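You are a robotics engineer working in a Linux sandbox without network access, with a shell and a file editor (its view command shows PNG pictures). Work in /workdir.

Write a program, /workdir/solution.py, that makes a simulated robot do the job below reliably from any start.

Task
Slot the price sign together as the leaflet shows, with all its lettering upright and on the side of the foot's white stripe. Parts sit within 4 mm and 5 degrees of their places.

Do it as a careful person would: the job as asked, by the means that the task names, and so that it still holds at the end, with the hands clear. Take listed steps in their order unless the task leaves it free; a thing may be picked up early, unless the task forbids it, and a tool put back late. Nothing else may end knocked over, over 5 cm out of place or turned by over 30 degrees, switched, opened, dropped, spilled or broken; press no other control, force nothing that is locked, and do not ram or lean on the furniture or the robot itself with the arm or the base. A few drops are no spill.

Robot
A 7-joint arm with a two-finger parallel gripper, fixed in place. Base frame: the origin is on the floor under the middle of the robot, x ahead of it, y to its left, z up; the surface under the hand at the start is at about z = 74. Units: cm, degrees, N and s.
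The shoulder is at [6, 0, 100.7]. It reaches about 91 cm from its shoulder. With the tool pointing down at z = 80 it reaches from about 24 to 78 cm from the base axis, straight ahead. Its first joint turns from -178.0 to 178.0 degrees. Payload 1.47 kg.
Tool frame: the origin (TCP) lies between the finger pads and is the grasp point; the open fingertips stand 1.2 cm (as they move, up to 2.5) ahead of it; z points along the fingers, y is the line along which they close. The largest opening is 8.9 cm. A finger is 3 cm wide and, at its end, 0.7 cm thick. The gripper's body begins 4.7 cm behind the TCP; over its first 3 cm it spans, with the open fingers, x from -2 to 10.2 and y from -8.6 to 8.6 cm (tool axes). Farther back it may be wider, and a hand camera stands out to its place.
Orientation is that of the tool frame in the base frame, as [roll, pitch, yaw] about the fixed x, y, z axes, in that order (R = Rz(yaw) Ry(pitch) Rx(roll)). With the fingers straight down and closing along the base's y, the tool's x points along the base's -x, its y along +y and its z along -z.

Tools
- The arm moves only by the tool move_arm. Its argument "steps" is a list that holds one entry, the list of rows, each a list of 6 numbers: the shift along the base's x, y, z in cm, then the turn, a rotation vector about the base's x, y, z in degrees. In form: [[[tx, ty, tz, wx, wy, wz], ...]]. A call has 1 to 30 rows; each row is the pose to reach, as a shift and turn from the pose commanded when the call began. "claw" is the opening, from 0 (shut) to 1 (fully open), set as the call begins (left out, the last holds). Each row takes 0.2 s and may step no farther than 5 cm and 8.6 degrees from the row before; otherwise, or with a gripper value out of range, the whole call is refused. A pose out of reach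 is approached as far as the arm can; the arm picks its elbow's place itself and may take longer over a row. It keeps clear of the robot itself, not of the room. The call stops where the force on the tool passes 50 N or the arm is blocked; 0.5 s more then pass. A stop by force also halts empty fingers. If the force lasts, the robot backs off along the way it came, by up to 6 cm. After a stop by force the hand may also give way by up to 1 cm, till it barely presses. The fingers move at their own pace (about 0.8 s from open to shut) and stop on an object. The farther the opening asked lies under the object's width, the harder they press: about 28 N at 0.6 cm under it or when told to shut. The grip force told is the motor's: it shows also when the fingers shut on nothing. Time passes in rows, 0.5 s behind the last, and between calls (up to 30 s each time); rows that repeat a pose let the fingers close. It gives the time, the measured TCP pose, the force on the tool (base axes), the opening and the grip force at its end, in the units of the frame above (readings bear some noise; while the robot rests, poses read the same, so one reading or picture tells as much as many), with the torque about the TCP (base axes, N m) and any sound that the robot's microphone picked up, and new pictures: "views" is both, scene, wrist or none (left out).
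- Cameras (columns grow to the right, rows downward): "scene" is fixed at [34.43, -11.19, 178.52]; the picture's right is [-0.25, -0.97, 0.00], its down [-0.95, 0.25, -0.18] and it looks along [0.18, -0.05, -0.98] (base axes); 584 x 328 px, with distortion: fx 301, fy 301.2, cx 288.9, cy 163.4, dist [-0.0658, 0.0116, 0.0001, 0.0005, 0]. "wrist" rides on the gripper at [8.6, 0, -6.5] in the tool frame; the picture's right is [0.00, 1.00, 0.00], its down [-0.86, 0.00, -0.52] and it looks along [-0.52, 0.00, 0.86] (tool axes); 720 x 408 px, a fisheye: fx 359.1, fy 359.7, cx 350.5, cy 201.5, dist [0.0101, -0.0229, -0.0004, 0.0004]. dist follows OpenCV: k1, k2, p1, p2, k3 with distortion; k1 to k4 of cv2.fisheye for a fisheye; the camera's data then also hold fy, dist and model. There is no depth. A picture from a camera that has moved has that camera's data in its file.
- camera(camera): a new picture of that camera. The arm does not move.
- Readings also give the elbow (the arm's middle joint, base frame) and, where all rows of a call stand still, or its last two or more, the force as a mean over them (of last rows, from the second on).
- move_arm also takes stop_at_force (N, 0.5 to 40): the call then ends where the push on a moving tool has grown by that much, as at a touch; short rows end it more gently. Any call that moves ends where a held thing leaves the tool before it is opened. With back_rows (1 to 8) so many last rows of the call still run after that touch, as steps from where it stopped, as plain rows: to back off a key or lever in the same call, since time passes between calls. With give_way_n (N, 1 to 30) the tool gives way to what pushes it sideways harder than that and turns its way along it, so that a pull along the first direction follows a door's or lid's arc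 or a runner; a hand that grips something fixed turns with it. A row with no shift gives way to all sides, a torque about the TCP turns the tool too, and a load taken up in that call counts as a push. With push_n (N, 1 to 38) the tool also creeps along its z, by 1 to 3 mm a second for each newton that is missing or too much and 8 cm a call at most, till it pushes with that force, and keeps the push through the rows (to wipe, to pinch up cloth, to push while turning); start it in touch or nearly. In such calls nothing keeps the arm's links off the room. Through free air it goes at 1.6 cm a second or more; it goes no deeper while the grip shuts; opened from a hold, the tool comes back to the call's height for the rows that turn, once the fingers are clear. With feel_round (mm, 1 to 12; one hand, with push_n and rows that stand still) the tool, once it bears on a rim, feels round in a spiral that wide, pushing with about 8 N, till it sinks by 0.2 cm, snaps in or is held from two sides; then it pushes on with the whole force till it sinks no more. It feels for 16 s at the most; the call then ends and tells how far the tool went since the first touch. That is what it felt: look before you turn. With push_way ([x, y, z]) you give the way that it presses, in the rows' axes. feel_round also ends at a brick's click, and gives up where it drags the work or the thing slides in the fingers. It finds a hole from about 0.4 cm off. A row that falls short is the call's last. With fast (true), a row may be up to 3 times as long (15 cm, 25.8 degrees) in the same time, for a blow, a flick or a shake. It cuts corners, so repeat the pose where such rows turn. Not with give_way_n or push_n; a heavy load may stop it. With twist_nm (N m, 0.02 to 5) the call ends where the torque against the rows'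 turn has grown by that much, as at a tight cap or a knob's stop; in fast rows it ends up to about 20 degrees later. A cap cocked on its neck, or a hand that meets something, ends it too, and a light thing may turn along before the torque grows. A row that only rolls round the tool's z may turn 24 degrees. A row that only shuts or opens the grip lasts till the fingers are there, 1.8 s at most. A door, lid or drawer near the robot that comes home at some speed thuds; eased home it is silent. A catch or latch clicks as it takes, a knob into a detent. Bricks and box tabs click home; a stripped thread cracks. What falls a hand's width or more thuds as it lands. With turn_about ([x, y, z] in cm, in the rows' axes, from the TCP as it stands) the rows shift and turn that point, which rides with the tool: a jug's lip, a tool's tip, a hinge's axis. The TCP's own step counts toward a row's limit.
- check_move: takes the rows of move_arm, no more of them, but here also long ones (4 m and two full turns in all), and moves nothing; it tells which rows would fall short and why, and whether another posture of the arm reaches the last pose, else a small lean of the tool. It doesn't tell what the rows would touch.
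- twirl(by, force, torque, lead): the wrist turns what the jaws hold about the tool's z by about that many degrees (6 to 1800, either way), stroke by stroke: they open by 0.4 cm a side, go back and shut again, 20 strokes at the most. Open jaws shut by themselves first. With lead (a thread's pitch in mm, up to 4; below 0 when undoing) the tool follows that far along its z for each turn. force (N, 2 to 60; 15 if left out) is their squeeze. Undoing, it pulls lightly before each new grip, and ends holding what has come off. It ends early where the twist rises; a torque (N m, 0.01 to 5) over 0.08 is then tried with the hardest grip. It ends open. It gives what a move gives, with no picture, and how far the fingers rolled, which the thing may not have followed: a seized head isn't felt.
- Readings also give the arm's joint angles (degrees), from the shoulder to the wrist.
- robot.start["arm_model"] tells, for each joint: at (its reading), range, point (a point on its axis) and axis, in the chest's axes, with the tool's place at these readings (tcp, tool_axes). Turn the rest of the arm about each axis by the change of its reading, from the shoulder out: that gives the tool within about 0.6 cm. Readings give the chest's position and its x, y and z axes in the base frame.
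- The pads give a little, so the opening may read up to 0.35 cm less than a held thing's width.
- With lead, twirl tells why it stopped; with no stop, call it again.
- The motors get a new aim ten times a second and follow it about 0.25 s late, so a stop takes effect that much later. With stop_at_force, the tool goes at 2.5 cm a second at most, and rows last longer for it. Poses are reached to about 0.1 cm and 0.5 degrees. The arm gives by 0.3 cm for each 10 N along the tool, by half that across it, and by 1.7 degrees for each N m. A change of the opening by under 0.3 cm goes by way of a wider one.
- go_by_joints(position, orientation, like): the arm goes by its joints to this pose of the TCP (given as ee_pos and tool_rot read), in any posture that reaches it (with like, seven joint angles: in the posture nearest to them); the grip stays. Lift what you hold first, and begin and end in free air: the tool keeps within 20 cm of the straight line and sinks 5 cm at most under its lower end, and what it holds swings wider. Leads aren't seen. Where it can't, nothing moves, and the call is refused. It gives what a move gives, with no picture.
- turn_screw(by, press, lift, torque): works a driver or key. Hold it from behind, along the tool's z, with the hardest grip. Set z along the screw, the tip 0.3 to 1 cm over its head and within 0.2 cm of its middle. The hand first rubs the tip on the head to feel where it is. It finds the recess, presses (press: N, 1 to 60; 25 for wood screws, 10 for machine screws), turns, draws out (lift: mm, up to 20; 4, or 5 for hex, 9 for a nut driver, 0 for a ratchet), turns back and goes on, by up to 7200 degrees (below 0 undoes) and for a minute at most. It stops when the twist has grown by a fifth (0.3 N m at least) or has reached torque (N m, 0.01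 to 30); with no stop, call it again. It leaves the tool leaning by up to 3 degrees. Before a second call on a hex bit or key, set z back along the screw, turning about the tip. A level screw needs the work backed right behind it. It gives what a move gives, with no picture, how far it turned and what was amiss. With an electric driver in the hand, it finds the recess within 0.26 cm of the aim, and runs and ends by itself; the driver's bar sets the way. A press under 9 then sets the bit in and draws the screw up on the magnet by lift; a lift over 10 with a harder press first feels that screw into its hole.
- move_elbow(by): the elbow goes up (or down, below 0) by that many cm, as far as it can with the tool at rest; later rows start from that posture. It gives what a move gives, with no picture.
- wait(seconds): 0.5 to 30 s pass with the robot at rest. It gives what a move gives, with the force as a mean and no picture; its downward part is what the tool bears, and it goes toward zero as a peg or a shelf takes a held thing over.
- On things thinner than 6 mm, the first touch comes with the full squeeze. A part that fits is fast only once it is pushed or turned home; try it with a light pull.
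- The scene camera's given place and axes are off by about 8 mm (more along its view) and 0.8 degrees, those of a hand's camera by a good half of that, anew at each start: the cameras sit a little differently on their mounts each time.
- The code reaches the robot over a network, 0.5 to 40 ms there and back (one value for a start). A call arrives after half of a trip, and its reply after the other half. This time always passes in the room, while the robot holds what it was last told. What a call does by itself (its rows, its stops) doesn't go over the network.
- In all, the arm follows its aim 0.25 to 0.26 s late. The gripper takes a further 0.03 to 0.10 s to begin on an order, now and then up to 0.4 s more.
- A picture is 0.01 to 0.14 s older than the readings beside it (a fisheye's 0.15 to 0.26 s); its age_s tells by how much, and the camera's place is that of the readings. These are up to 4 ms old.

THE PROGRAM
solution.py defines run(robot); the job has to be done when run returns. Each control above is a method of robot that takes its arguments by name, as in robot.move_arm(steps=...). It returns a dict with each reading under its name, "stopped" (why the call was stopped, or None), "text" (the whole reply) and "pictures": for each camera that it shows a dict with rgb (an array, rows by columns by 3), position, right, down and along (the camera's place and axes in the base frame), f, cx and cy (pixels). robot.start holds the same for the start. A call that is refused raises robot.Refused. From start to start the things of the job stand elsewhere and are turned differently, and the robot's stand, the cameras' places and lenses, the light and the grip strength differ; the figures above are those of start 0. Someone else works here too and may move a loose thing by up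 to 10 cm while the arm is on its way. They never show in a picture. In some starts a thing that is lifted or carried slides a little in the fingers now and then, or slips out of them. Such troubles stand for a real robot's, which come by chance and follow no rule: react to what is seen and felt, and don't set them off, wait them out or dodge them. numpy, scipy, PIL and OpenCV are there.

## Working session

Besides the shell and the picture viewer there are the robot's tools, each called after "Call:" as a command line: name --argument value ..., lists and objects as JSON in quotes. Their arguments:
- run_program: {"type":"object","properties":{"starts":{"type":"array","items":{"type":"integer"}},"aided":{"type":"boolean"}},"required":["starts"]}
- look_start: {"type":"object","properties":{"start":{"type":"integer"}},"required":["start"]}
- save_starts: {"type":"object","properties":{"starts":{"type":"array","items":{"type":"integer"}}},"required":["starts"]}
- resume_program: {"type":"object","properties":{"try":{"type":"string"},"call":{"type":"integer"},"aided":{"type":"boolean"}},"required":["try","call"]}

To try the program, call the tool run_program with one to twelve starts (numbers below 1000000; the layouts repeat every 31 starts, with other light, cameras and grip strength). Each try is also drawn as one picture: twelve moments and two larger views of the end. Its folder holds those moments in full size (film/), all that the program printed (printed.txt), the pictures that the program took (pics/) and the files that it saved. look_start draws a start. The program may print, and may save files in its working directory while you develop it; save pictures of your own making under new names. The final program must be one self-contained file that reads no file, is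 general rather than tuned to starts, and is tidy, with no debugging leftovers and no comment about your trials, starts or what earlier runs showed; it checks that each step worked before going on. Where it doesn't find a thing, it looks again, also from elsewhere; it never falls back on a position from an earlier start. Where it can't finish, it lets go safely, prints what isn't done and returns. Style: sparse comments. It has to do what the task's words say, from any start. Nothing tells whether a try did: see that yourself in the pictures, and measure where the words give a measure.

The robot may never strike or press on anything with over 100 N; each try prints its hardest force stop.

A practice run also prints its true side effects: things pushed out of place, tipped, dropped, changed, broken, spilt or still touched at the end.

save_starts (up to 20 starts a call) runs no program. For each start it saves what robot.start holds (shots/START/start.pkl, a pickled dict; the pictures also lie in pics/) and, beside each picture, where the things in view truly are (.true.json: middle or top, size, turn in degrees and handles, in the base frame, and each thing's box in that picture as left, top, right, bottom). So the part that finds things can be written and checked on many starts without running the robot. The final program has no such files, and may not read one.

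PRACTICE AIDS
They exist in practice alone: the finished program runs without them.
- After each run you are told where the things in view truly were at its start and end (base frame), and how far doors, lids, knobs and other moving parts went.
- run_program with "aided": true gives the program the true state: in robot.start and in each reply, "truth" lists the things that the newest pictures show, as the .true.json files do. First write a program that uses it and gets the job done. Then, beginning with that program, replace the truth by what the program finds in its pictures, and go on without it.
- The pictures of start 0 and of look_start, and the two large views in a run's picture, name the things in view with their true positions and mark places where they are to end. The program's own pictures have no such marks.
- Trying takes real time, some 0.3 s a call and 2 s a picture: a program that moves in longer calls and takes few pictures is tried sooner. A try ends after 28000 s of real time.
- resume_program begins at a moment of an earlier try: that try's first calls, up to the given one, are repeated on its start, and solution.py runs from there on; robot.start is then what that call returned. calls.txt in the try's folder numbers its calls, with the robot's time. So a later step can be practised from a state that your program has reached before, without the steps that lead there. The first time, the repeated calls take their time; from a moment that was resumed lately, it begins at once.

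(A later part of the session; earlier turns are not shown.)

```bash
cd /workdir; cat build.sh; wc -l src/*.py; cat dev/rec.py; cat src/g_job.py
```

```text
cd /workdir; cat src/[a-y]*.py dev/rec.py > solution.py; python3 -m py_compile solution.py; rm -rf __pycache__
  142 src/a_geom.py
  221 src/b_view.py
  147 src/c_search.py
  248 src/d_arm.py
  214 src/e_scene.py
  289 src/f_plan.py
  549 src/g_job.py
 1810 total


CAP = 1500
DROP = [('upright', 'lift|way|end|over'), ('blue name slat|blue price slat|red name slat|red price slat|yellow name slat|yellow price slat|header', 'lift|lift|way|end')]


class _Abort(BaseException):
    pass


class _Rec:
    def __init__(s, robot):
        import time
        s.r = robot; s.start = robot.start; s.Refused = robot.Refused; s.log = [('start', {}, robot.start)]; s.t0 = time.time()
        s.rng = np.random.default_rng(int(abs(sum(robot.start['joint angles'])) * 1000 + abs(robot.start['ee_pos'][0]) * 77777)); s.job = None; s.todo = None
    def hook(s, name, kw):
        job = s.job
        if not DROP or job is None or job.held is None: return None
        if s.todo is None:
            s.todo = [dict(name=s.rng.choice(k.split('|')), where=s.rng.choice(w.split('|')), skip=int(s.rng.integers(3)) if k == 'upright' else 0, last=None) for k, w in DROP]
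            note('>> test drops', s.todo)
        for t in s.todo:
            if t['name'] != job.held.name: continue
            if t['last'] is not job.held: t['last'] = job.held; t['skip'] -= 1
            if t['skip'] >= 0: continue
            zero = [[[0.0] * 6]]
            if t['where'] == 'lift' and name == 'move_arm' and kw['steps'][0][-1][2] > 8:
                rows = kw['steps'][0]; k = int(s.rng.integers(1, len(rows)))
                s.r.move_arm(steps=[rows[:k]])
                s.r.move_arm(steps=[[[*s.rng.normal(size=2) * 0.6, 0.5, *s.rng.uniform(-4, 4, 3)]]])
            elif t['where'] in ('way', 'end') and name == 'go_by_joints':
                goal = np.array(kw['like']); mid = job.arm.joints + (goal - job.arm.joints) * (s.rng.uniform(0.15, 0.8) if t['where'] == 'way' else 1)
                T = job.arm.forward(mid)[0]
                try: s.r.go_by_joints(position=T[:3, 3].tolist(), orientation=Rotation.from_matrix(T[:3, :3]).as_euler('xyz', degrees=True).tolist(), like=mid.tolist())
                except s.Refused: continue
            elif t['where'] == 'over' and name == 'move_arm' and 'stop_at_force' in kw:
                s.r.move_arm(steps=[[[*s.rng.normal(size=2) * 1.2, 1.0, *s.rng.uniform(-3, 3, 3)]]])
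            else: continue
            s.todo.remove(t); note('>> TEST DROP', t['name'], t['where'])
            s.r.move_arm(steps=zero, claw=float(min(1, (job.width + 2) / 8.88)))
            r = s.r.move_arm(steps=zero, claw=0.0)
            r['stopped'] = 'the held thing left the tool; the commanded pose is now the measured one'
            return r
    def __getattr__(s, name):
        def call(**kw):
            try:
                r = s.hook(name, kw) or getattr(s.r, name)(**kw)
            except s.Refused as e:
                s.log.append((name, kw, str(e))); note('   #', name, 'REFUSED', e); raise
            s.log.append((name, kw, r))
            if 'ee_pos' in r:
                s.clock = r['clock']
                snd = [l for l in r['text'].split('\n') if l.startswith(('sound', 'heard', 'micro'))]
                note('   #%d %.1f' % (len(s.log) - 1, r['clock']), name[:4], r['ee_pos'], r['tool_rot'], [int(v) for v in r['joint angles']], 'F', r.get('mean force', r['force']), 'w', r['gripper_width'], 'PIC' if r.get('pictures') else '', (r['stopped'] or '')[:60], snd or '')
                if r['clock'] > CAP: raise _Abort()
            return r
        return call
    def save(s):
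        import pickle, time
        for _, _, r in s.log:
            if isinstance(r, dict):
                for p in (r.get('pictures') or {}).values():
                    if isinstance(p['rgb'], np.ndarray): p['rgb'] = cv2.imencode('.png', p['rgb'])[1].tobytes()
        pickle.dump(s.log, open('log.pkl', 'wb'))
        open('trace.txt', 'w').write('\n'.join(_notes) + '\n')
        _print('calls', len(s.log), 'real', round(time.time() - s.t0), 'cpu', round(time.process_time()), 'troubles', sum(n.startswith('>> Trouble') for n in _notes))


_notes = []
_print = print


def note(*a):
    _notes.append(' '.join(str(x) for x in a))


def print(*a):
    note('>>', *a); _print(*a)


def run(robot):
    np.set_printoptions(precision=2, suppress=True, linewidth=200)
    rec = _Rec(robot)
    try:
        rec.job = Job(rec)
        rec.job.run()
    except _Abort:
        print('ABORTED by the dev cap')
    finally:
        rec.save()


WIDE = 8.9
TOURS = (
    (((60, 14, 118), 0, 31), ((58, -34, 118), 0, 31), ((55, -36, 106), -90, 0), ((50, 10, 106), 70, 0)),
    (((44, 20, 112), 30, 35), ((64, -10, 112), 0, 31), ((42, -40, 112), -40, 35), ((40, -8, 114), -70, 20)),
    (((56, 0, 124), -90, 31), ((52, -46, 114), -20, 25), ((52, 28, 114), 40, 25)),
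)
SETBACKS_PER_STEP, SETBACKS_IN_ALL = 7, 24


class Job:
    def __init__(self, robot):
        self.camera = Camera()
        self.arm, self.scene = Arm(robot, self.camera), Scene(self.camera)
        self.planner = Planner(self.arm, self.scene)
        self.held = self.hold = self.seen_hold = self.width = None
        self.faults = set()
        slats = [([slat], shift(BAYS[slat.kind], 0, FOOT.half[2] + (2 * (i // 2) + 1) * slat.shape.half[2]))
                 for i, slat in enumerate(self.scene.slats)]
        self.steps = [(self.scene.uprights, shift(x, 0, FOOT.half[2] + UPRIGHT.half[2])) for x in MORTISES]
        self.steps += slats + [([self.scene.header], shift(z=FOOT.half[2] + 2 * UPRIGHT.half[2] + HEADER.half[2]))]

    @property
    def steps_left(self):
        return [(parts, place) for parts, place in self.steps if not any(part.place is place for part in parts)]

    # Looking

    @property
    def screens(self):
        return [(self.arm.tool @ self.hold, half) for half in self.held.shape.boxes[:2]] if self.held else []

    def look_from(self, position, heading, lean):
        tool = turn("z", heading + 180) @ turn("y", lean) @ DOWN
        tool = self.arm.within_reach(placed(tool, position - tool[:3, :3] @ EYE[:3, 3]), 3)
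        if self.scene.free is not None:
            tool = self.arm.within_reach(shift(z=max(0.0, 0.5 - self.arm.headroom(tool))) @ tool, 3)
        joints = self.arm.posture(tool)[0]
        return [] if joints is None else [self.arm.travel(tool, joints, WIDE, look=True)]

    def look_at(self, point, azimuths, slant, distance):
        tool, joints = self.planner.viewpoint(point, azimuths, slant, distance)
        return [] if tool is None else [self.arm.travel(tool, joints, None if self.held else WIDE, look=True)]

    def look_round(self, point):
        return [view for side, slant in ((90, 32), (0, 32), (-90, 32), (180, 20))
                for view in self.look_at(point, heading_of(point) + side + np.array([0, -25, 25]), slant, 28)]

    def outlooks(self):
        """Sets of views: of the table, of what the sign hides, and of the table from other sides."""
        for tour in TOURS:
            yield [view for stop in tour for view in self.look_from(*stop)]
            if tour is TOURS[0] and self.scene.seated and self.scene.foot.pose is not None:
                yield self.look_round(self.scene.foot.pose[:3, 3] + [0, 0, 4])

    def survey(self):
        """Look round till every part is found."""
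        scene = self.scene
        lost = [part for part in scene.parts if part.place is None]
        for count, views in enumerate(filter(None, self.outlooks())):
            if scene.free is None:
                scene.get_bearings(views)
            lost = scene.update(views, lost)
            if scene.free is None and scene.foot.pose is not None:
                above = [min(scene.foot.pose[0, 3], 66), scene.foot.pose[1, 3], self.camera.table + 21]
                scene.calibrate(views + self.look_from(above, 70, 31) + self.look_from(above, -70, 31), (0.6, 0.3))
                lost = scene.update(views, lost)
                scene.chart_table(views)
            scene.read_facings(views)
            for part in lost:
                if scene.free is not None and part.loose and (part.last_pose is not None or count > 1):
                    self.track_down(part, views)
            note('survey', [(p.name[:8], None if p.pose is None else (p.pose[:3, 3], round(heading_of(p.pose[:2, 0])))) for p in scene.parts])
            note('mount', self.camera.mount[:3, 3], turn_between(ALONE, self.camera.mount), self.camera.table)
            lost = [part for part in lost if part.pose is None]
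            if all(part.kind == "rest" for part in lost):
                return
        if scene.foot.pose is None:
            raise Trouble("the foot is not to be found")

    def track_down(self, part, views):
        """Look closely wherever these views show the lost part's colour."""
        scene = self.scene
        for point in Traces(views, part.shape.colour, scene.known, scene.free).places(part):
            note('trace of', part.name, point)
            close = self.look_round(point)
            if len(close) > 1:
                scene.find_any_way(part, close, point)
            if part.pose is not None:
                return scene.read_facings(close)

    def insist_on(self, part, views):
        if not self.scene.confirm(part, views):
            self.scene.put(part, None)
            raise Trouble(f"the {part.name} is no longer where it was")

    def read_facing(self, part):
        for aside, way in itertools.product((0, 35), (0, 180)):
            if part.facing_known or abs(part.pose[2, 1]) > 0.7:
                return
            front = heading_of(part.pose[:2, 1] * np.sign(part.pose[:2, 1] @ part.pose[:2, 3]))
            views = self.look_at(part.pose[:3, 3], [front + way + aside, front + way - aside - 15], 38, 26)
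            if views:
                self.insist_on(part, views)
                self.scene.read_facings(views)

    def see_held(self, view, hold):
        """Fit the held part, which may have slid between the pads: its hold, and whether the view rules that out."""
        shape, boxes, fits = self.held.shape, self.scene.boxes(), []
        axis, reach = (hold @ shape.lengthwise)[:3, 2], shape.corners.max()
        slides = [*grid(np.arange(-1.5, 2.1, 0.25), [0], np.arange(0, 2.3, 0.25)), *np.outer(np.arange(-reach, reach, 0.3), axis)]
        for slide in sorted(slides, key=norm):
            fit = Fit([(shape, ALONE)], view.tool @ shift(*slide) @ hold, [view],
                      (0.3, 0.15, 0.3, 0.3, 0.2, 0.3), 0, boxes, view.tool)
            fits.append((fit.met / (fit.seen + 4) - 0.03 * np.sqrt(norm(slide)), fit))
            if fit.match > 0.75 and norm(slide) < 1:
                break
        best = max(fits, key=lambda option: option[0])[1]
        note('held', self.held.name, (inv(view.tool) @ best.pose - hold)[:3, 3], f'{best.seen:.0f} {best.met / (best.seen + 0.01):.2f} {best.match:.2f} {best.tint:.2f}')
        if best.seen > 25 and best.met > 0.75 * best.seen:
            return placed(hold, apply(inv(view.tool), best.pose[:3, 3])), False
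        return hold, best.seen > 25 and best.met < 0.6 * best.seen

    def check_hold(self, view, goal):
        """Follow the held part if it has slid in the fingers. For the sign, the hold has to be nearly as planned."""
        if abs(self.arm.opening - self.width) > 0.35:
            raise Trouble(f"the {self.held.name} has slipped")
        seen, askew = self.see_held(view, self.seen_hold)
        slid = (seen - self.seen_hold)[:3, 3] * [1, 0, 1]
        slid *= norm(slid) > 0.2 if self.held.kind == "upright" else abs(slid) > [0.35, 0, 0.2]
        if slid.any(): note('SLID', slid)
        self.hold, self.seen_hold = shift(*slid) @ self.hold, shift(*slid) @ self.seen_hold
        self.arm.load = apply(self.hold, self.held.shape.corners)
        if goal.foot and (askew or norm(slid) > 2.6):
            raise Trouble(f"the {self.held.name} has slid too far")

    def find_sign(self):
        foot, before = self.scene.foot, self.scene.foot.pose
        views = self.look_at(before[:3, 3], range(0, 360, 45), 15, 40)
        if not views or self.scene.update(views, [foot], self.screens):
            self.scene.put(foot, before)
            raise Trouble("the foot is no longer where it was")

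    # Taking and putting

    def approach(self, part, goals):
        """Plan a grip and check the part from above it, again if the part has moved. None if there is no grip."""
        arm = self.arm
        for _ in range(3):
            plan, planned = self.planner.plan(part, goals), part.pose
            if plan is None:
                break
            note('plan', part.name, round(plan.cost, 2), plan.grip.pose[:3, 2], plan.grip.pose[:3, 3], turn_between(ALONE, plan.rock), plan.opening, plan.joints)
            tool = part.pose @ plan.rock @ plan.grip.pose
            back, up = (0, 8) if tool[2, 2] > -0.85 else (7, 19) if part.kind == "header" else (0, 6.5)
            lookout = arm.within_reach(shift(*tool[:2, 0] * back, up) @ tool, min(2.0, arm.slack(tool)))
            view = arm.travel(lookout, plan.joints, plan.opening, look=True)
            if view.pose[2, 2] > -0.5 or not self.scene.confirm(part, [view]):
                self.insist_on(part, self.look_round(part.pose[:3, 3]))
                arm.travel(lookout, plan.joints, plan.opening)
            distance, angle = apart(planned, part.pose)
            note('hover', part.pose[:3, 3] - planned[:3, 3], angle)
            if distance < 0.5 and angle < 3:
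                break
        return plan

    def take(self, part, goals):
        """Pick the part up with a hold that suits one of the goals; False if there is no such hold."""
        arm = self.arm
        for _ in range(2):
            plan = self.approach(part, goals)
            if plan is None:
                return False
            pose = part.pose @ plan.rock
            tool, up = pose @ plan.grip.pose, pose[:3, :3] @ part.pose[2, :3]
            above = arm.within_reach(shift(*4 * up) @ tool, 0.3)
            arm.ease(above)
            if arm.feel(arm.aim @ inv(above) @ tool, 4) and apart(arm.tool, tool)[0] > 0.25:
                self.planner.failures.append(tool)
                arm.move(above)
                raise Trouble(f"the fingers met something on the way to the {part.name}")
            view = arm.grip(0, look=True)
            excess = arm.opening - plan.grip.width
            if abs(excess) < (0.1 if part.kind == "upright" else 0.15 + 0.03 * plan.grip.width):
                self.held, self.width, part.pose, self.planner.failures = part, arm.opening, None, []
                self.hold = self.squared(inv(arm.tool) @ pose)
                self.seen_hold = self.see_held(view, self.hold)[0]
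                arm.load = apply(self.hold, part.shape.corners)
                self.set_ceiling()
                arm.slide(1.5 * up, pace=1)
                return True
            arm.grip(plan.opening)
< truncated lines 294-348 >
...    return goal

    def put(self, goals):
        """Carry the held part to the easiest of the goals, lower it in and let go."""
        step = 0.22 if self.held.kind in BAYS else 0.4
        for attempt, (x, y) in enumerate([(0, 0), (0, 0), (0, 1), (0, -1), (1, 0), (-1, 0)]):
            goal = self.sight(goals, attempt > 0)
            try:
                if self.lower(goal._replace(place=shift(x * step, y * step) @ goal.place)):
                    return self.let_go(goal)
            except Trouble:
                # What slips out over its socket may well have slid home.
                if goal.foot and "left the tool" in (self.arm.stopped or ""):
                    return self.let_go(goal)
                raise
        raise Trouble(f"the {self.held.name} would not go in")

    def lower(self, goal):
        """Feel the held part down into its socket; False, and raised again, if it stays on the rim or misses."""
        arm, seat = self.arm, goal.pose @ inv(self.hold)
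        above, short = shift(z=goal.depth + 0.6) @ seat, stop_short(self.held, goal, seat)
        caught = goal.depth - TENON - 1 if goal.foot and self.held.kind in BAYS else 1.2
        weight, height, halts = arm.force[2], goal.depth + 0.6, []
        arm.ease(above)
        while height > -1 and len(halts) < 6 and not (len(halts) > 2 and halts[-3] - halts[-1] < 0.04):
            if goal.depth and height > goal.depth + 0.2:
                arm.slide((0, 0, -1.3), guard=3.5, pace=0.25)
            elif height > short + 1.2:
                arm.slide((0, 0, short + 0.7 - height), guard=4, pace=0.35)
            else:
                arm.slide((0, 0, (short or -1.2) - height), guard=5 if goal.foot else 2.5, pace=0.3, rest=2 * bool(short))
            height = arm.tool[2, 3] - seat[2, 3]
            note('lower', arm.tool[:3, 3] - seat[:3, 3], arm.force, bool(arm.stopped))
            if height < short + 0.25 and (arm.stopped or short):
                return True
            if arm.stopped:
                halts.append(height)
                arm.slide((0, 0, -0.3), rest=3)
                note('  push', arm.force)
                arm.slide((*np.clip(arm.force[:2] * 0.05, -0.15, 0.15), 0.15), rest=1)
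        if height > caught:
            self.check_hold(arm.move(arm.aim, look=True), goal)
            height = (arm.tool @ self.hold - goal.pose)[2, 3]
        if -1 < height < caught:
            return True
        arm.slide((0, 0, 0.9), pace=0.5, rest=4)
        if arm.force[2] < weight - 2:
            note('WEDGED', arm.force)
            arm.slide((0, 0, -0.9), pace=0.3)
            return True
        arm.slide((0, 0, above[2, 3] + 1 - arm.aim[2, 3]))
        return False

    def let_go(self, goal):
        arm, part = self.arm, self.held
        arm.grip(min(8.8, self.width + (1.2 if part.kind in BAYS and goal.foot else 2.4)))
        self.held, arm.load = None, np.zeros((0, 3))
        self.scene.put(part, goal.pose)
        self.set_ceiling()
        arm.slide((0, 0, 4), pace=1.5)

    def set_aside(self, part, spots):
        if not self.take(part, spots):
            raise Trouble(f"the {part.name} is out of reach")
        self.put(spots)

    def free_hand(self):
        """Set down whatever is still in the hand."""
        arm, part = self.arm, self.held
        if not part:
            return
        arm.grip(0)
        if arm.opening < 0.3:
            self.held, arm.load = None, np.zeros((0, 3))
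            return
        self.width, hand = arm.opening, inv(self.hold)
        spots = (spot for attitudes in stages(part) for spot in self.planner.spots(part, arm.tool, attitudes))
        spots = first(16, (spot for spot in spots if self.planner.goal_cost(part, spot, hand, self.width) < 3))
        goal = self.sight(spots + [Goal(part.last_pose)], False)
        arm.move(shift(z=-1.5) @ goal.pose @ inv(self.hold), guard=3, pace=0.4)
        self.let_go(Goal(placed(goal.pose, apply(arm.tool, self.hold[:3, 3]))))

    def shove(self, part):
        """Push a part that the fingers can't get round to a freer place, and find it again."""
        arm, push = self.arm, self.planner.shove(part)
        if push is None:
            raise Trouble(f"the {part.name} is out of reach")
        tool, step, rolls = push
        note('shove', part.name, tool[:3, 3], tool[:3, 2], step, rolls)
        arm.travel(shift(z=3) @ tool, opening=0)
        if not arm.feel(tool, 3, pace=0.4) or apart(arm.tool, tool)[0] < 0.4:
            if rolls:
                arm.rub(step, 5)
            else:
                arm.feel(shift(*step) @ arm.aim, 5 if part.kind != "header" else 9, pace=0.5)
                arm.slide(-0.5 * step / norm(step))
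        arm.slide((0, 0, 3), pace=1.5)
        part.pose, part.last_pose = None, shift(*step) @ part.pose
        self.survey()

    # The foot

    def sign_cost(self, pose):
        """How awkward the steps that are left would be with the foot at this pose."""
        worst, foot = 0, Part("foot", FOOT, "foot", pose)
        for (part, *_), place in self.steps_left[::-1]:
            usual = [grip for grip in grips(part) if grip.seats and grip.cost < 2 and suits(part, part.shape.at_rest, grip)]
            holds = self.planner.holds(part, seat_goals(part, foot, place), usual)
            worst = max(worst, min([grip.cost for grip in holds], default=np.inf))
            if worst == np.inf:
                break
        return worst

    def hook(self, foot, side):
        """The tool with a finger corner at the mouth of each of the two close mortises."""
        return foot @ shift(BAYS["price"], 0, FOOT.half[2]) @ hand_at(side, 45, 0, 0) @ shift(1.5, 0, -finger_reach(6.7))

    def foot_moves(self, boxes):
        """Poses to which the foot can be drawn with nothing in its way, the nearest first."""
        foot = self.scene.foot.pose
        toward = heading_of(self.arm.shoulder - foot[:3, 3])
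        rim = FOOT.edges[FOOT.edges[:, 0, 2] == FOOT.half[2], 0][::2] * [1, 1, 0]
        least = min(1.2, gap_to(apply(foot, rim), 0, boxes) - 0.3)
        moves = grid(np.arange(2.0, 24, 1.5), (0, -25, 25, -50, 50, -85, 85, 180), (0, -12, 12, -25, 25))
        for distance, way, yaw in sorted(moves, key=lambda move: move[0] + abs(move[2]) / 5):
            step = (turn("z", toward + way) @ shift(distance))[:3, 3]
            path = [shift(*step * k) @ foot @ turn("z", yaw * k) for k in (0.25, 0.5, 0.75, 1)]
            if (self.arm.slack(path[-1] @ shift(7.75, 0, 24) @ DOWN) > -3
                    and self.planner.on_free_table(apply(path[-1], rim * 0.8))
                    and all(gap_to(apply(pose, rim), least, boxes) > 0 for pose in path)):
                yield path[-1]

    def better_foot_pose(self, boxes):
        for pose in self.foot_moves(boxes):
            way = pose[:3, 3] - self.scene.foot.pose[:3, 3]
            if self.sign_cost(shift(*-1.5 * way / norm(way)) @ pose) < 0.2 and self.sign_cost(pose) < 0.2:
                return pose
        return None

    def draw_foot(self, target):
        scene, arm, foot = self.scene, self.arm, self.scene.foot
        note('drag to', target[:3, 3], heading_of(target[:2, 0]))
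        before, boxes = foot.pose, scene.boxes(foot)
        side = min((90, -90), key=lambda side: sum(
            self.planner.awkwardness(self.hook(pose, side), 2, 6.7, boxes) + arm.posture(self.hook(pose, side))[1]
            for pose in (before, target)))
        view = arm.travel(arm.within_reach(shift(z=12) @ self.hook(before, side), 1), opening=6.7, look=True)
        if not scene.confirm(foot, [view]) or apart(before, foot.pose)[0] > 1:
            raise Trouble("the foot is no longer where it was")
        above = shift(z=0.8) @ self.hook(foot.pose, side)
        arm.ease(above)
        arm.slide((0, 0, -2.2), guard=3, pace=0.4)
        if arm.stopped and arm.tool[2, 3] < above[2, 3] - 1.3:
            arm.grip(5.7)
            grasp = arm.aim
            arm.move(target @ inv(foot.pose) @ arm.aim, guard=20, pace=0.6)
            scene.put(foot, arm.tool @ inv(grasp) @ foot.pose)
            arm.grip(6.7)
        arm.slide((0, 0, 3))
        self.find_sign()

    def make_foot_handy(self):
        """Draw the empty foot to where the arm can reach every place on it."""
        scene = self.scene
        for _ in range(4):
            if self.sign_cost(scene.foot.pose) < 0.6:
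                return
            target = self.better_foot_pose(scene.boxes(scene.foot))
            if target is not None:
                self.draw_foot(target)
                continue
            target = self.better_foot_pose(scene.boxes(scene.foot, scene.header))
            if target is None:
                return
            spots = self.planner.spots(scene.header, scene.header.pose, [ALONE], [(target, FOOT.half + 2)])
            self.set_aside(scene.header, first(40, spots))

    # The steps

    def fetch(self, parts, place):
        """End with one of these parts in the hand, held so that it can go to its place."""
        scene, planner = self.scene, self.planner
        goals = seat_goals(parts[0], scene.foot, place)

        def effort(part):
            plan, gap = planner.plan(part, goals), scene.gap(part, scene.foot)
            return gap > 0.5, (plan.cost if plan else 99) + gap / 10

        for _ in range(7):
            loose = [part for part in parts if part.loose and part.pose is not None]
            if not loose:
                raise Trouble(f"the {parts[0].name} is not to be found")
            part = min(loose, key=effort) if loose[1:] else loose[0]
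            self.read_facing(part)
            if part.facing_known and self.take(part, goals):
                return goals
            move = planner.staging(part, goals) or planner.clearing(part)
            if move:
                self.set_aside(*move)
            else:
                self.shove(part)
        raise Trouble(f"the {parts[0].name} can't be taken the right way round")

    def install(self):
        if not self.scene.seated:
            if all(self.scene.gap(part, self.scene.foot) > 0.5 for part in self.scene.known if part.kind == "upright"):
                self.make_foot_handy()
            # From the far mortise to the near one, so that no upright stands in the way of the next.
            toward = apply(inv(self.scene.foot.pose), self.arm.shoulder)[0]
            self.steps[:3] = sorted(self.steps[:3], key=lambda step: step[1][0, 3] * toward)
        parts, place = self.steps_left[0]
        goals = self.fetch(parts, place)
        part = self.held
        self.put(goals)
        part.place, part.checked = place, False
        self.scene.put(self.scene.foot, self.scene.foot.pose)

    def press(self, part, seen):
        """Press the part down with shut fingers; an upright is first pinched straight by its tenon."""
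        arm, foot, pinch = self.arm, self.scene.foot.pose, part.kind == "upright"
        top = placed(foot, [*part.pose[:2, 3], seen[2, 3] + part.shape.half[2] + 0.5])
        across = 90 * (pinch and abs(seen[:3, 2] @ foot[:3, 0]) > abs(seen[:3, 2] @ foot[:3, 1]))
        tools = [top @ hand_at(across + heading, lean, 0, finger_drop(0, lean))
                 for lean in ((0,) if part.kind in BAYS else (0, 25)) for heading in (0, 180)]
        lift = shift(z=arm.ceiling - top[2, 3])
        options = [(*arm.posture(lift @ tool), tool) for tool in tools if arm.depth_at_back(*arm.outline(tool)) < 0]
        joints, _, tool = min(options, key=lambda option: option[1], default=(None, 0, None))
        note('press', part.name, across, joints)
        if joints is None:
            return
        arm.travel(lift @ tool, joints, 4 * pinch)
        if not arm.feel(tool, 5, pace=0.35):
            arm.grip(0)
            arm.feel(shift(z=-3) @ tool, 8, pace=0.3)
            arm.grip(4 * pinch)
        arm.move(lift @ tool, pace=1.5)

    def mend(self, part):
        """Look closely at a doubtful part and press it home. A new one that is well out of place is loose again."""
        scene = self.scene
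        for presses_left in (2, 1, 0):
            views = self.look_round(part.pose[:3, 3])
            if not scene.confirm(scene.foot, views):
                raise Trouble("the foot is no longer where it was")
            misfit, seen = scene.misfit(part, views)
            note('MEND', part.name, misfit)
            if misfit < 1 or seen is None or not presses_left:
                break
            self.press(part, seen)
        if misfit > 2.5 and not part.checked:
            part.place, part.pose = None, seen
            raise Trouble(f"the {part.name} is not in its place")
        if misfit > 1 and not part.checked:
            self.faults.add(part)

    def check(self):
        """See that the newest part sits home and that the uprights still stand straight."""
        scene, foot, views = self.scene, self.scene.foot, []
        doubtful = [part for part in scene.seated if not part.checked or part.kind == "upright" and self.steps_left]
        for slant, asides in ((40, (0, -25, 25)), (28, (-45, 45))):
            if doubtful:
                azimuths = heading_of(foot.pose[:2, 1]) + grid((0, 180), asides).sum(1)
                views += self.look_at(apply(foot.pose, np.array([0, 0, 8.0])), azimuths, slant, 32)
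                if scene.confirm(foot, views):
                    note('foot', foot.pose[:3, 3], round(heading_of(foot.pose[:2, 0]), 1))
                    doubtful = [part for part in doubtful if scene.misfit(part, views)[0] > 0.8]
        for part in doubtful:
            self.mend(part)
        for part in scene.seated:
            part.checked = True

    def run(self):
        setbacks, unsure = [], True
        while self.steps_left or not self.scene.header.checked:
            try:
                if unsure:
                    self.free_hand()
                    self.survey()
                    unsure = False
                if all(part.checked for part in self.scene.seated):
                    self.install()
                else:
                    self.check()
            except (Trouble, self.arm.robot.Refused) as trouble:
                note(">> Trouble:", trouble)
                unsure = True
                setbacks.append(sum(part.checked for part in self.scene.seated))
                if setbacks.count(setbacks[-1]) > SETBACKS_PER_STEP or len(setbacks) > SETBACKS_IN_ALL:
                    return self.give_up(trouble)
        for part in self.faults:
            print(f"Not done: the {part.name} may not sit fully home.")

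    def give_up(self, trouble):
        for action in (self.free_hand, self.free_hand, self.arm.rise):
            with contextlib.suppress(Trouble, self.arm.robot.Refused):
                action()
        missing = [parts[0].name for parts, _ in self.steps_left]
        print(f"Not done: {trouble}. Missing from the sign: {', '.join(missing) or 'nothing, but it is unchecked'}.")


def run(robot):
    Job(robot).run()
```

```bash
cd /workdir; cat src/d_arm.py; cat src/a_geom.py
```

```text
@functools.lru_cache(maxsize=256)
def hand_points(opening):
    """Points on the hand in the tool frame, each standing for a ball: (points, radii)."""
    side, tip = opening / 2, finger_reach(opening)
    groups = [
        (grid((-1.15, 0, 1.15), (-side - 0.35, side + 0.35), np.linspace(0, tip - 0.35, 3)), 0.35),
        (grid((-1.15, 1.15), (-side - 1.1, side + 1.1), (tip - 1.1, tip - 2.1)), 0.35),
        (grid((-0.7, 0.7), (-side - 1.0, side + 1.0), (-1.2, -2.4)), 0.9),
        (grid((-1, 1), (-0.85 * side - 3.4, 0.85 * side + 3.4), (-4.5, -6.3)), 1.4),
        (grid((-1.7, 0, 1.7), (-3.2, 0, 3.2), (-8.6, -11, -13.5)), 2.1),
        (grid([-4.2], [0], (-9.3, -11.5)), 1.3),
        (grid((5, 7, 9), (-1, 1), (-7.6, -9.8)), 2.0),
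        (grid([0], [0], np.arange(-17, -28, -2.5)), 5.0),
    ]
    return np.vstack([p for p, _ in groups]), np.concatenate([np.full(len(p), r) for p, r in groups])


def gap_to(points, radii, boxes):
    gap = 99.0
    for pose, half in boxes:
        beyond = abs(apply(inv(pose), points)) - half
        gap = min(gap, (norm(np.maximum(beyond, 0), axis=1) + np.minimum(beyond.max(1), 0) - radii).min())
    return gap


class Arm:
    def __init__(self, robot, camera):
        self.robot, self.camera = robot, camera
        model = robot.start["arm_model"]
        self.zero, self.range = np.array(model["at"]), np.array(model["range"])
        self.pivots, self.axes = np.array(model["point"]), np.array(model["axis"])
        self.axes /= norm(self.axes, axis=1)[:, None]
        self.chest, self.home = shift(*robot.start["chest position"]), shift(*model["tcp"])
        self.chest[:3, :3], self.home[:3, :3] = np.array(robot.start["chest axes"]).T, np.array(model["tool_axes"]).T
        self.shoulder = apply(self.chest, self.pivots[1])
        self.span = norm(self.pivots[3] - self.pivots[1]) + norm(self.pivots[5] - self.pivots[3])
        self.wrist = apply(inv(self.home), self.pivots[5])
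        self.load = np.zeros((0, 3))
        self.ceiling = TABLE + CLUTTER
        self.read(robot.start)
        self.aim = self.tool

    def read(self, reply):
        self.tool = shift(*reply["ee_pos"])
        self.tool[:3, :3] = Rotation.from_euler("xyz", reply["tool_rot"], degrees=True).as_matrix()
        self.joints, self.opening = np.array(reply["joint angles"]), reply["gripper_width"]
        self.force = np.array(reply.get("mean force", reply["force"]))
        self.stopped = reply["stopped"]
        if self.stopped:
            self.aim = self.tool
        return reply

    def forward(self, joints):
        rotation, origin, pivots, axes = self.chest[:3, :3], self.chest[:3, 3], [], []
        turns = Rotation.from_rotvec(self.axes * (joints - self.zero)[:, None], degrees=True).as_matrix()
        for step, pivot, axis in zip(turns, self.pivots, self.axes):
            pivots.append(rotation @ pivot + origin)
            axes.append(rotation @ axis)
            origin, rotation = origin + rotation @ (pivot - step @ pivot), rotation @ step
        pose = shift(*origin)
        pose[:3, :3] = rotation
        return pose @ self.home, np.array(pivots), np.array(axes)

    def solve(self, tool, joints):
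        for _ in range(40):
            pose, pivots, axes = self.forward(joints)
            error = np.r_[tool[:3, 3] - pose[:3, 3], np.radians(turn_between(pose, tool)) * 30]
            if norm(error) < 0.03:
                return joints
            jacobian = np.vstack([np.cross(axes, pose[:3, 3] - pivots).T, axes.T * 30])
            step = np.degrees(jacobian.T @ np.linalg.solve(jacobian @ jacobian.T + np.eye(6), error))
            joints = np.clip(joints + step * min(1, 25 / abs(step).max()), self.range[:, 0] + 8, self.range[:, 1] - 8)
        return None

    def follow(self, joints, poses):
        """The joint angles after going through these poses; None if the arm can't."""
        for pose in poses:
            joints = None if joints is None else self.solve(pose, joints)
        return joints

    def slack(self, tool):
        """How much farther (cm) the arm could stretch at this pose."""
        local = apply(inv(tool), self.shoulder)
        return self.span - np.hypot(norm(local[:2]) - norm(self.wrist[:2]), local[2] - self.wrist[2])

    def strain(self, joints):
        middle, half = self.range.mean(1), np.ptp(self.range, axis=1) / 2
        return (2 * (((joints - middle) / half) ** 6).sum() + (joints[2] / 130) ** 2 + (joints[4] / 250) ** 2
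                + 0.4 * np.exp(-(joints[5] / 18) ** 2) + 0.8 * (joints[5] < 0) + max(0, -15 - joints[1]) / 8
                + max(0, joints[3] - 155) / 6 + max(0, 24 - joints[3]))

    def link_points(self, joints):
        pivots = self.forward(joints)[1]
        return np.linspace(pivots[3], pivots[5], 7), np.full(7, 6.5)

    def posture(self, tool, boxes=()):
        """The easiest joint angles in which the arm can come down to this pose, and their cost."""
        if self.slack(tool) < 0.2:
            return None, np.inf
        bearing, options = heading_of(tool[:3, 3] - self.shoulder), []
        for swivel, roll in itertools.product((-45, 0, 45), (-110, 0, 110)):
            joints = self.solve(tool, np.array([bearing - swivel, 15, swivel, 100, 0, 65, roll]))
            if joints is not None:
                points, radii = self.link_points(joints)
                gap = min(gap_to(points, radii, boxes), (points[:, 2] - radii).min() - self.camera.table)
                options.append((joints, self.strain(joints) + abs(joints - self.joints).max() / 900 + max(0, 3 - gap)))
        ladder = self.ladder(tool)
        for joints, cost in sorted(options, key=lambda option: option[1]):
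            if self.follow(joints, ladder) is not None:
                return joints, cost
        return None, np.inf

    def outline(self, tool):
        points, radii = hand_points(self.opening)
        return apply(tool, np.vstack([points, self.load])), np.r_[radii, np.zeros(len(self.load))]

    def headroom(self, tool):
        points, radii = self.outline(tool)
        return (points[:, 2] - radii).min() - self.ceiling

    def depth_at_back(self, points, radii):
        """How far these balls reach into the back of the table, where the leaflet and the glasses stand."""
        limit = np.interp(points[:, 1], AREA_Y, self.camera.back) + 0.3 * (points[:, 2] - self.camera.table)
        return (points[:, 0] + radii - limit).max()

    def within_reach(self, tool, slack):
        inward = np.r_[(self.shoulder - tool[:3, 3])[:2], 0]
        for _ in range(120):
            if self.slack(tool) >= slack:
                break
            tool = shift(*inward / norm(inward) * 0.25) @ tool
        return tool

    def ladder(self, tool):
        """Poses from this one up to the travelling height, drawn in only as far as the reach needs."""
        rise, slack = max(0.0, 0.5 - self.headroom(tool)), min(self.slack(tool), 3.0)
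        heights = np.linspace(0, rise, int(rise / 4) + 2)[1:]
        return [self.within_reach(shift(z=h) @ tool, min(3.0, slack + 0.15 * h)) for h in heights]

    def send(self, rows, opening=None, look=False, **options):
        if opening is not None:
            options["claw"] = float(np.clip(opening / 8.88, 0, 1))
        if look:
            options["views"] = "wrist"
        reply = self.read(self.robot.move_arm(steps=[[[float(v) for v in row] for row in rows]], **options))
        return View(self.camera, reply["pictures"]["wrist"], self.tool, self.opening) if look else None

    def move(self, *path, guard=None, rest=0, opening=None, look=False, pace=4.5):
        """Go straight through these poses. With a guard (N) a touch ends the move, else it is trouble."""
        poses, start = [], self.aim
        for last, pose in zip((start,) + path, path):
            distance, angle = apart(last, pose)
            count = max(1, int(np.ceil(max(distance / pace, angle / 8))))
            poses += [between(last, pose, k / count) for k in range(1, count + 1)]
        poses += [path[-1]] * (2 if look else rest)
        view, options = None, {"stop_at_force": guard} if guard else {}
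        while poses:
            batch, poses = poses[:30], poses[30:]
            rows = [np.r_[p[:3, 3] - self.aim[:3, 3], turn_between(self.aim, p)] for p in batch]
            self.aim = batch[-1]
            view = self.send(rows, opening, look and not poses, **options)
            if self.stopped and guard and "changed by as much" in self.stopped:
                way = (path[-1] - start)[:3, 3]
                self.aim = between(start, path[-1], (self.tool - start)[:3, 3] @ way / (way @ way))
                break
            if self.stopped:
                raise Trouble("the arm was stopped: " + self.stopped)
        return view

    def feel(self, pose, guard, pace=4.5):
        """Go to this pose; True if something is in the way. A stop counts once it recurs in the same place."""
        for attempt in range(5):
            before = self.tool
            self.move(pose, guard=guard, pace=pace)
            if not self.stopped or (attempt and apart(before, self.tool)[0] < 0.15):
                break
        return bool(self.stopped)

    def slide(self, offset, **options):
        return self.move(shift(*offset) @ self.aim, **options)

    def ease(self, target):
        """Go to this pose, slowly at the end: the faster the arm goes, the more it wavers."""
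        way = (self.aim - target)[:3, 3]
        way = way / max(1.0, norm(way))
        self.move(*[shift(*way * left) @ target for left in (0.8, 0.4, 0.2, 0.1, 0.05, 0.02, 0)])
        distance, angle = apart(self.tool, target)
        if distance > 0.7 or angle > 3:
            raise Trouble("the arm falls short of a pose")

    def grip(self, opening, look=False):
        return self.send([np.zeros(6)] * 2, opening, look)

    def rise(self, opening=None):
        if self.headroom(self.aim) < 0:
            self.move(*self.ladder(self.aim), opening=opening)

    def swing(self, goal, splits=4):
        """Change the posture at travelling height, by way of raised postures where the way would sag."""
        tools = [self.forward(joints)[0] for joints in np.linspace(self.joints, goal, 13)]
        line = np.linspace(tools[0][:3, 3], tools[-1][:3, 3], 13)
        heights = [tool[2, 3] for tool in tools]
        clear = (min(map(self.headroom, tools[1:])) > -1.3 and min(heights) > min(heights[0], heights[-1]) - 3
                 and norm([tool[:3, 3] for tool in tools] - line, axis=1).max() < 14
                 and max(self.depth_at_back(*self.outline(tool)) for tool in tools[1:-1]) < 2)
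        if clear or not splits:
            angles = Rotation.from_matrix(tools[-1][:3, :3]).as_euler("xyz", degrees=True)
            try:
                self.aim, before = tools[-1], self.aim
                self.read(self.robot.go_by_joints(position=tools[-1][:3, 3].tolist(), orientation=angles.tolist(),
                                                  like=goal.tolist()))
                if self.stopped:
                    raise Trouble("the arm was stopped: " + self.stopped)
                return
            except self.robot.Refused:
                self.aim = before
                if not splits:
                    return self.move(tools[-1])
        via = tools[6]
        via = shift(z=max(0.0, line[6, 2] - via[2, 3], 1.5 - self.headroom(via))) @ via
        via = self.within_reach(shift(x=-max(0.0, self.depth_at_back(*self.outline(via)))) @ via, 4)
        middle = self.solve(via, (self.joints + goal) / 2)
        if middle is None:
            raise Trouble("the arm found no way")
        self.swing(middle, splits - 1)
        self.swing(goal, splits - 1)

    def travel(self, tool, joints=None, opening=None, look=False):
        """Up, over and down to this pose."""
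        self.rise(opening)
        ladder = self.ladder(tool)
        top = self.follow(joints, [tool] + ladder)
        if top is None:
            top = self.follow(self.posture(tool)[0], ladder)
        if top is None:
            raise Trouble("a pose is out of reach")
        self.swing(top)
        view = self.move(*ladder[-2::-1], tool, guard=15, opening=opening, look=look)
        if self.stopped:
            raise Trouble("the hand met something on its way down")
        return view

    def rub(self, offset, force):
        """Move the tool slowly by this offset while it keeps pressing along the fingers."""
        self.send(np.outer(np.linspace(0, 1, 31)[1:], [*offset, 0, 0, 0]), push_n=force)
        self.aim = self.tool
"""Slot the price sign together: uprights, then blue, red and yellow slats, then the header.

Parts are found with the wrist camera by fitting their edges. Poses are 4x4 matrices in cm.
A part's x runs along the sign, its z is up and its lettering (or stripe) faces its -y.
"""
import contextlib
import functools
import itertools
from collections import namedtuple

import cv2
import numpy as np
from numpy.linalg import inv, norm
from scipy.spatial.transform import Rotation


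class Trouble(Exception):
    """A step did not work out."""


def shift(x=0.0, y=0.0, z=0.0):
    pose = np.eye(4)
    pose[:3, 3] = x, y, z
    return pose


def spin(vector):
    pose = np.eye(4)
    pose[:3, :3] = Rotation.from_rotvec(vector, degrees=True).as_matrix()
    return pose


def turn(axis, degrees):
    return spin(np.eye(3)["xyz".index(axis)] * degrees)


def apply(pose, points):
    return points @ pose[:3, :3].T + pose[:3, 3]


def placed(pose, position):
    pose = pose.copy()
    pose[:3, 3] = position
    return pose


def turn_between(a, b):
    return Rotation.from_matrix(b[:3, :3] @ a[:3, :3].T).as_rotvec(degrees=True)


def apart(a, b):
    return norm(a[:3, 3] - b[:3, 3]), norm(turn_between(a, b))


def between(a, b, share):
    return placed(spin(turn_between(a, b) * share) @ a, a[:3, 3] + (b - a)[:3, 3] * share)


def heading_of(vector):
    return np.degrees(np.arctan2(vector[1], vector[0]))


def grid(*axes):
    return np.stack(np.meshgrid(*axes, indexing="ij"), -1).reshape(-1, len(axes))


def first(count, things):
    return list(itertools.islice(things, count))


def box_corners(half):
    return grid(*[(-h, h) for h in half])


def passage(starts, ways, half):
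    """Where lines enter and leave a box round the origin, in lengths of their ways."""
    one, two = (-np.array(half) - starts) / (ways + 1e-9), (np.array(half) - starts) / (ways + 1e-9)
    return np.minimum(one, two).max(-1), np.maximum(one, two).min(-1)


ALONE, DOWN, ABOUT = np.eye(4), turn("y", 180), turn("z", 180)
LOOKALIKES = (ALONE, ABOUT, DOWN, ABOUT @ DOWN)


class Shape:
    """A box, perhaps with a chamfered tenon at each end, and sample points along its edges."""

    def __init__(self, colour, half, step, tenon=None):
        self.colour, self.half = colour, np.array(half)
        self.boxes = [self.half]
        self.edges = self.box_edges(self.half, step)
        if tenon:
            stem, tip = np.array(tenon) - [0, 0, 0.3], np.array(tenon) - [0.17, 0.17, 0]
            self.boxes += [stem, tip]
            body, stem, tip = self.edges, self.box_edges(stem, step), self.box_edges(tip, step / 1.5)
            self.edges = np.vstack([body[(body[:, 1, 1] == 0) | (abs(body[:, 0, 1]) > 0.65)],
                                    stem[(stem[:, 1, 2] == 1) & (abs(stem[:, 0, 2]) > half[2] + 0.1)],
                                    tip[tip[:, 1, 2] == 0]])
        self.corners = np.vstack([box_corners(box) for box in self.boxes])
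        self.lengthwise = ALONE if tenon else turn("y", 90)
        self.at_rest = turn("x", 90) if tenon else ALONE

    @staticmethod
    def box_edges(half, step):
        """Rows of point, direction and the normals of the two faces that meet there."""
        samples = []
        for axis, a, b in itertools.product(range(3), (-1, 1), (-1, 1)):
            along, one, two = np.roll(np.eye(3), -axis, 0)
            for s in np.linspace(0.15 - half[axis], half[axis] - 0.15, max(4, int(2 * half[axis] / step))):
                samples.append([along * s + (one * a + two * b) * half, along, one * a, two * b])
        return np.array(samples)


FOOT = Shape("wood", (14.5, 4.5, 1.4), 0.5)
UPRIGHT = Shape("wood", (1.2, 1.1, 7.0), 0.25, tenon=(0.6, 0.8, 8.9))
HEADER = Shape("wood", (14.0, 1.5, 2.25), 0.4)
SLAT_HALVES = {"name": (7.05, 0.4, 2.3), "price": (3.05, 0.4, 2.3)}
RESTS = {"name": Shape("wood", (6.45, 7.2, 0.8), 0.3), "price": Shape("wood", (2.45, 7.2, 0.8), 0.3)}
SLOT_PITCH, SLOT_FLOOR = 5.5, 0.6
MORTISES = (-11.5, 4.0, 11.5)
BAYS = {"name": -3.75, "price": 7.75}
ROWS = ("blue", "red", "yellow")
TENON = 1.9
TABLE, CLUTTER = 74.0, 21.5
EYE = shift(8.6, 0.0, -6.5) @ turn("y", -31)


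def finger_reach(opening):
    return 1.2 + 1.3 * np.sqrt(max(0.0, 1 - (opening / 8.9) ** 2))


def finger_drop(opening, lean):
    """How far below the TCP the fingers end when the hand leans by this angle."""
    return finger_reach(opening) * np.cos(np.radians(lean)) + 1.5 * abs(np.sin(np.radians(lean)))


def finger_boxes(tool, opening):
    tip, boxes = finger_reach(opening), []
    for side in (-1, 1):
        boxes.append((tool @ shift(0, side * (opening / 2 + 0.6), tip / 2 - 1.4), (1.65, 0.6, tip / 2 + 1.6)))
        boxes.append((tool @ shift(0, side * (opening / 2 + 1.7), -3.9), (1.9, 1.6, 3.1)))
    return boxes + [(tool @ shift(0, 0, -7.2), (2.4, 8.0, 2.8))]
```

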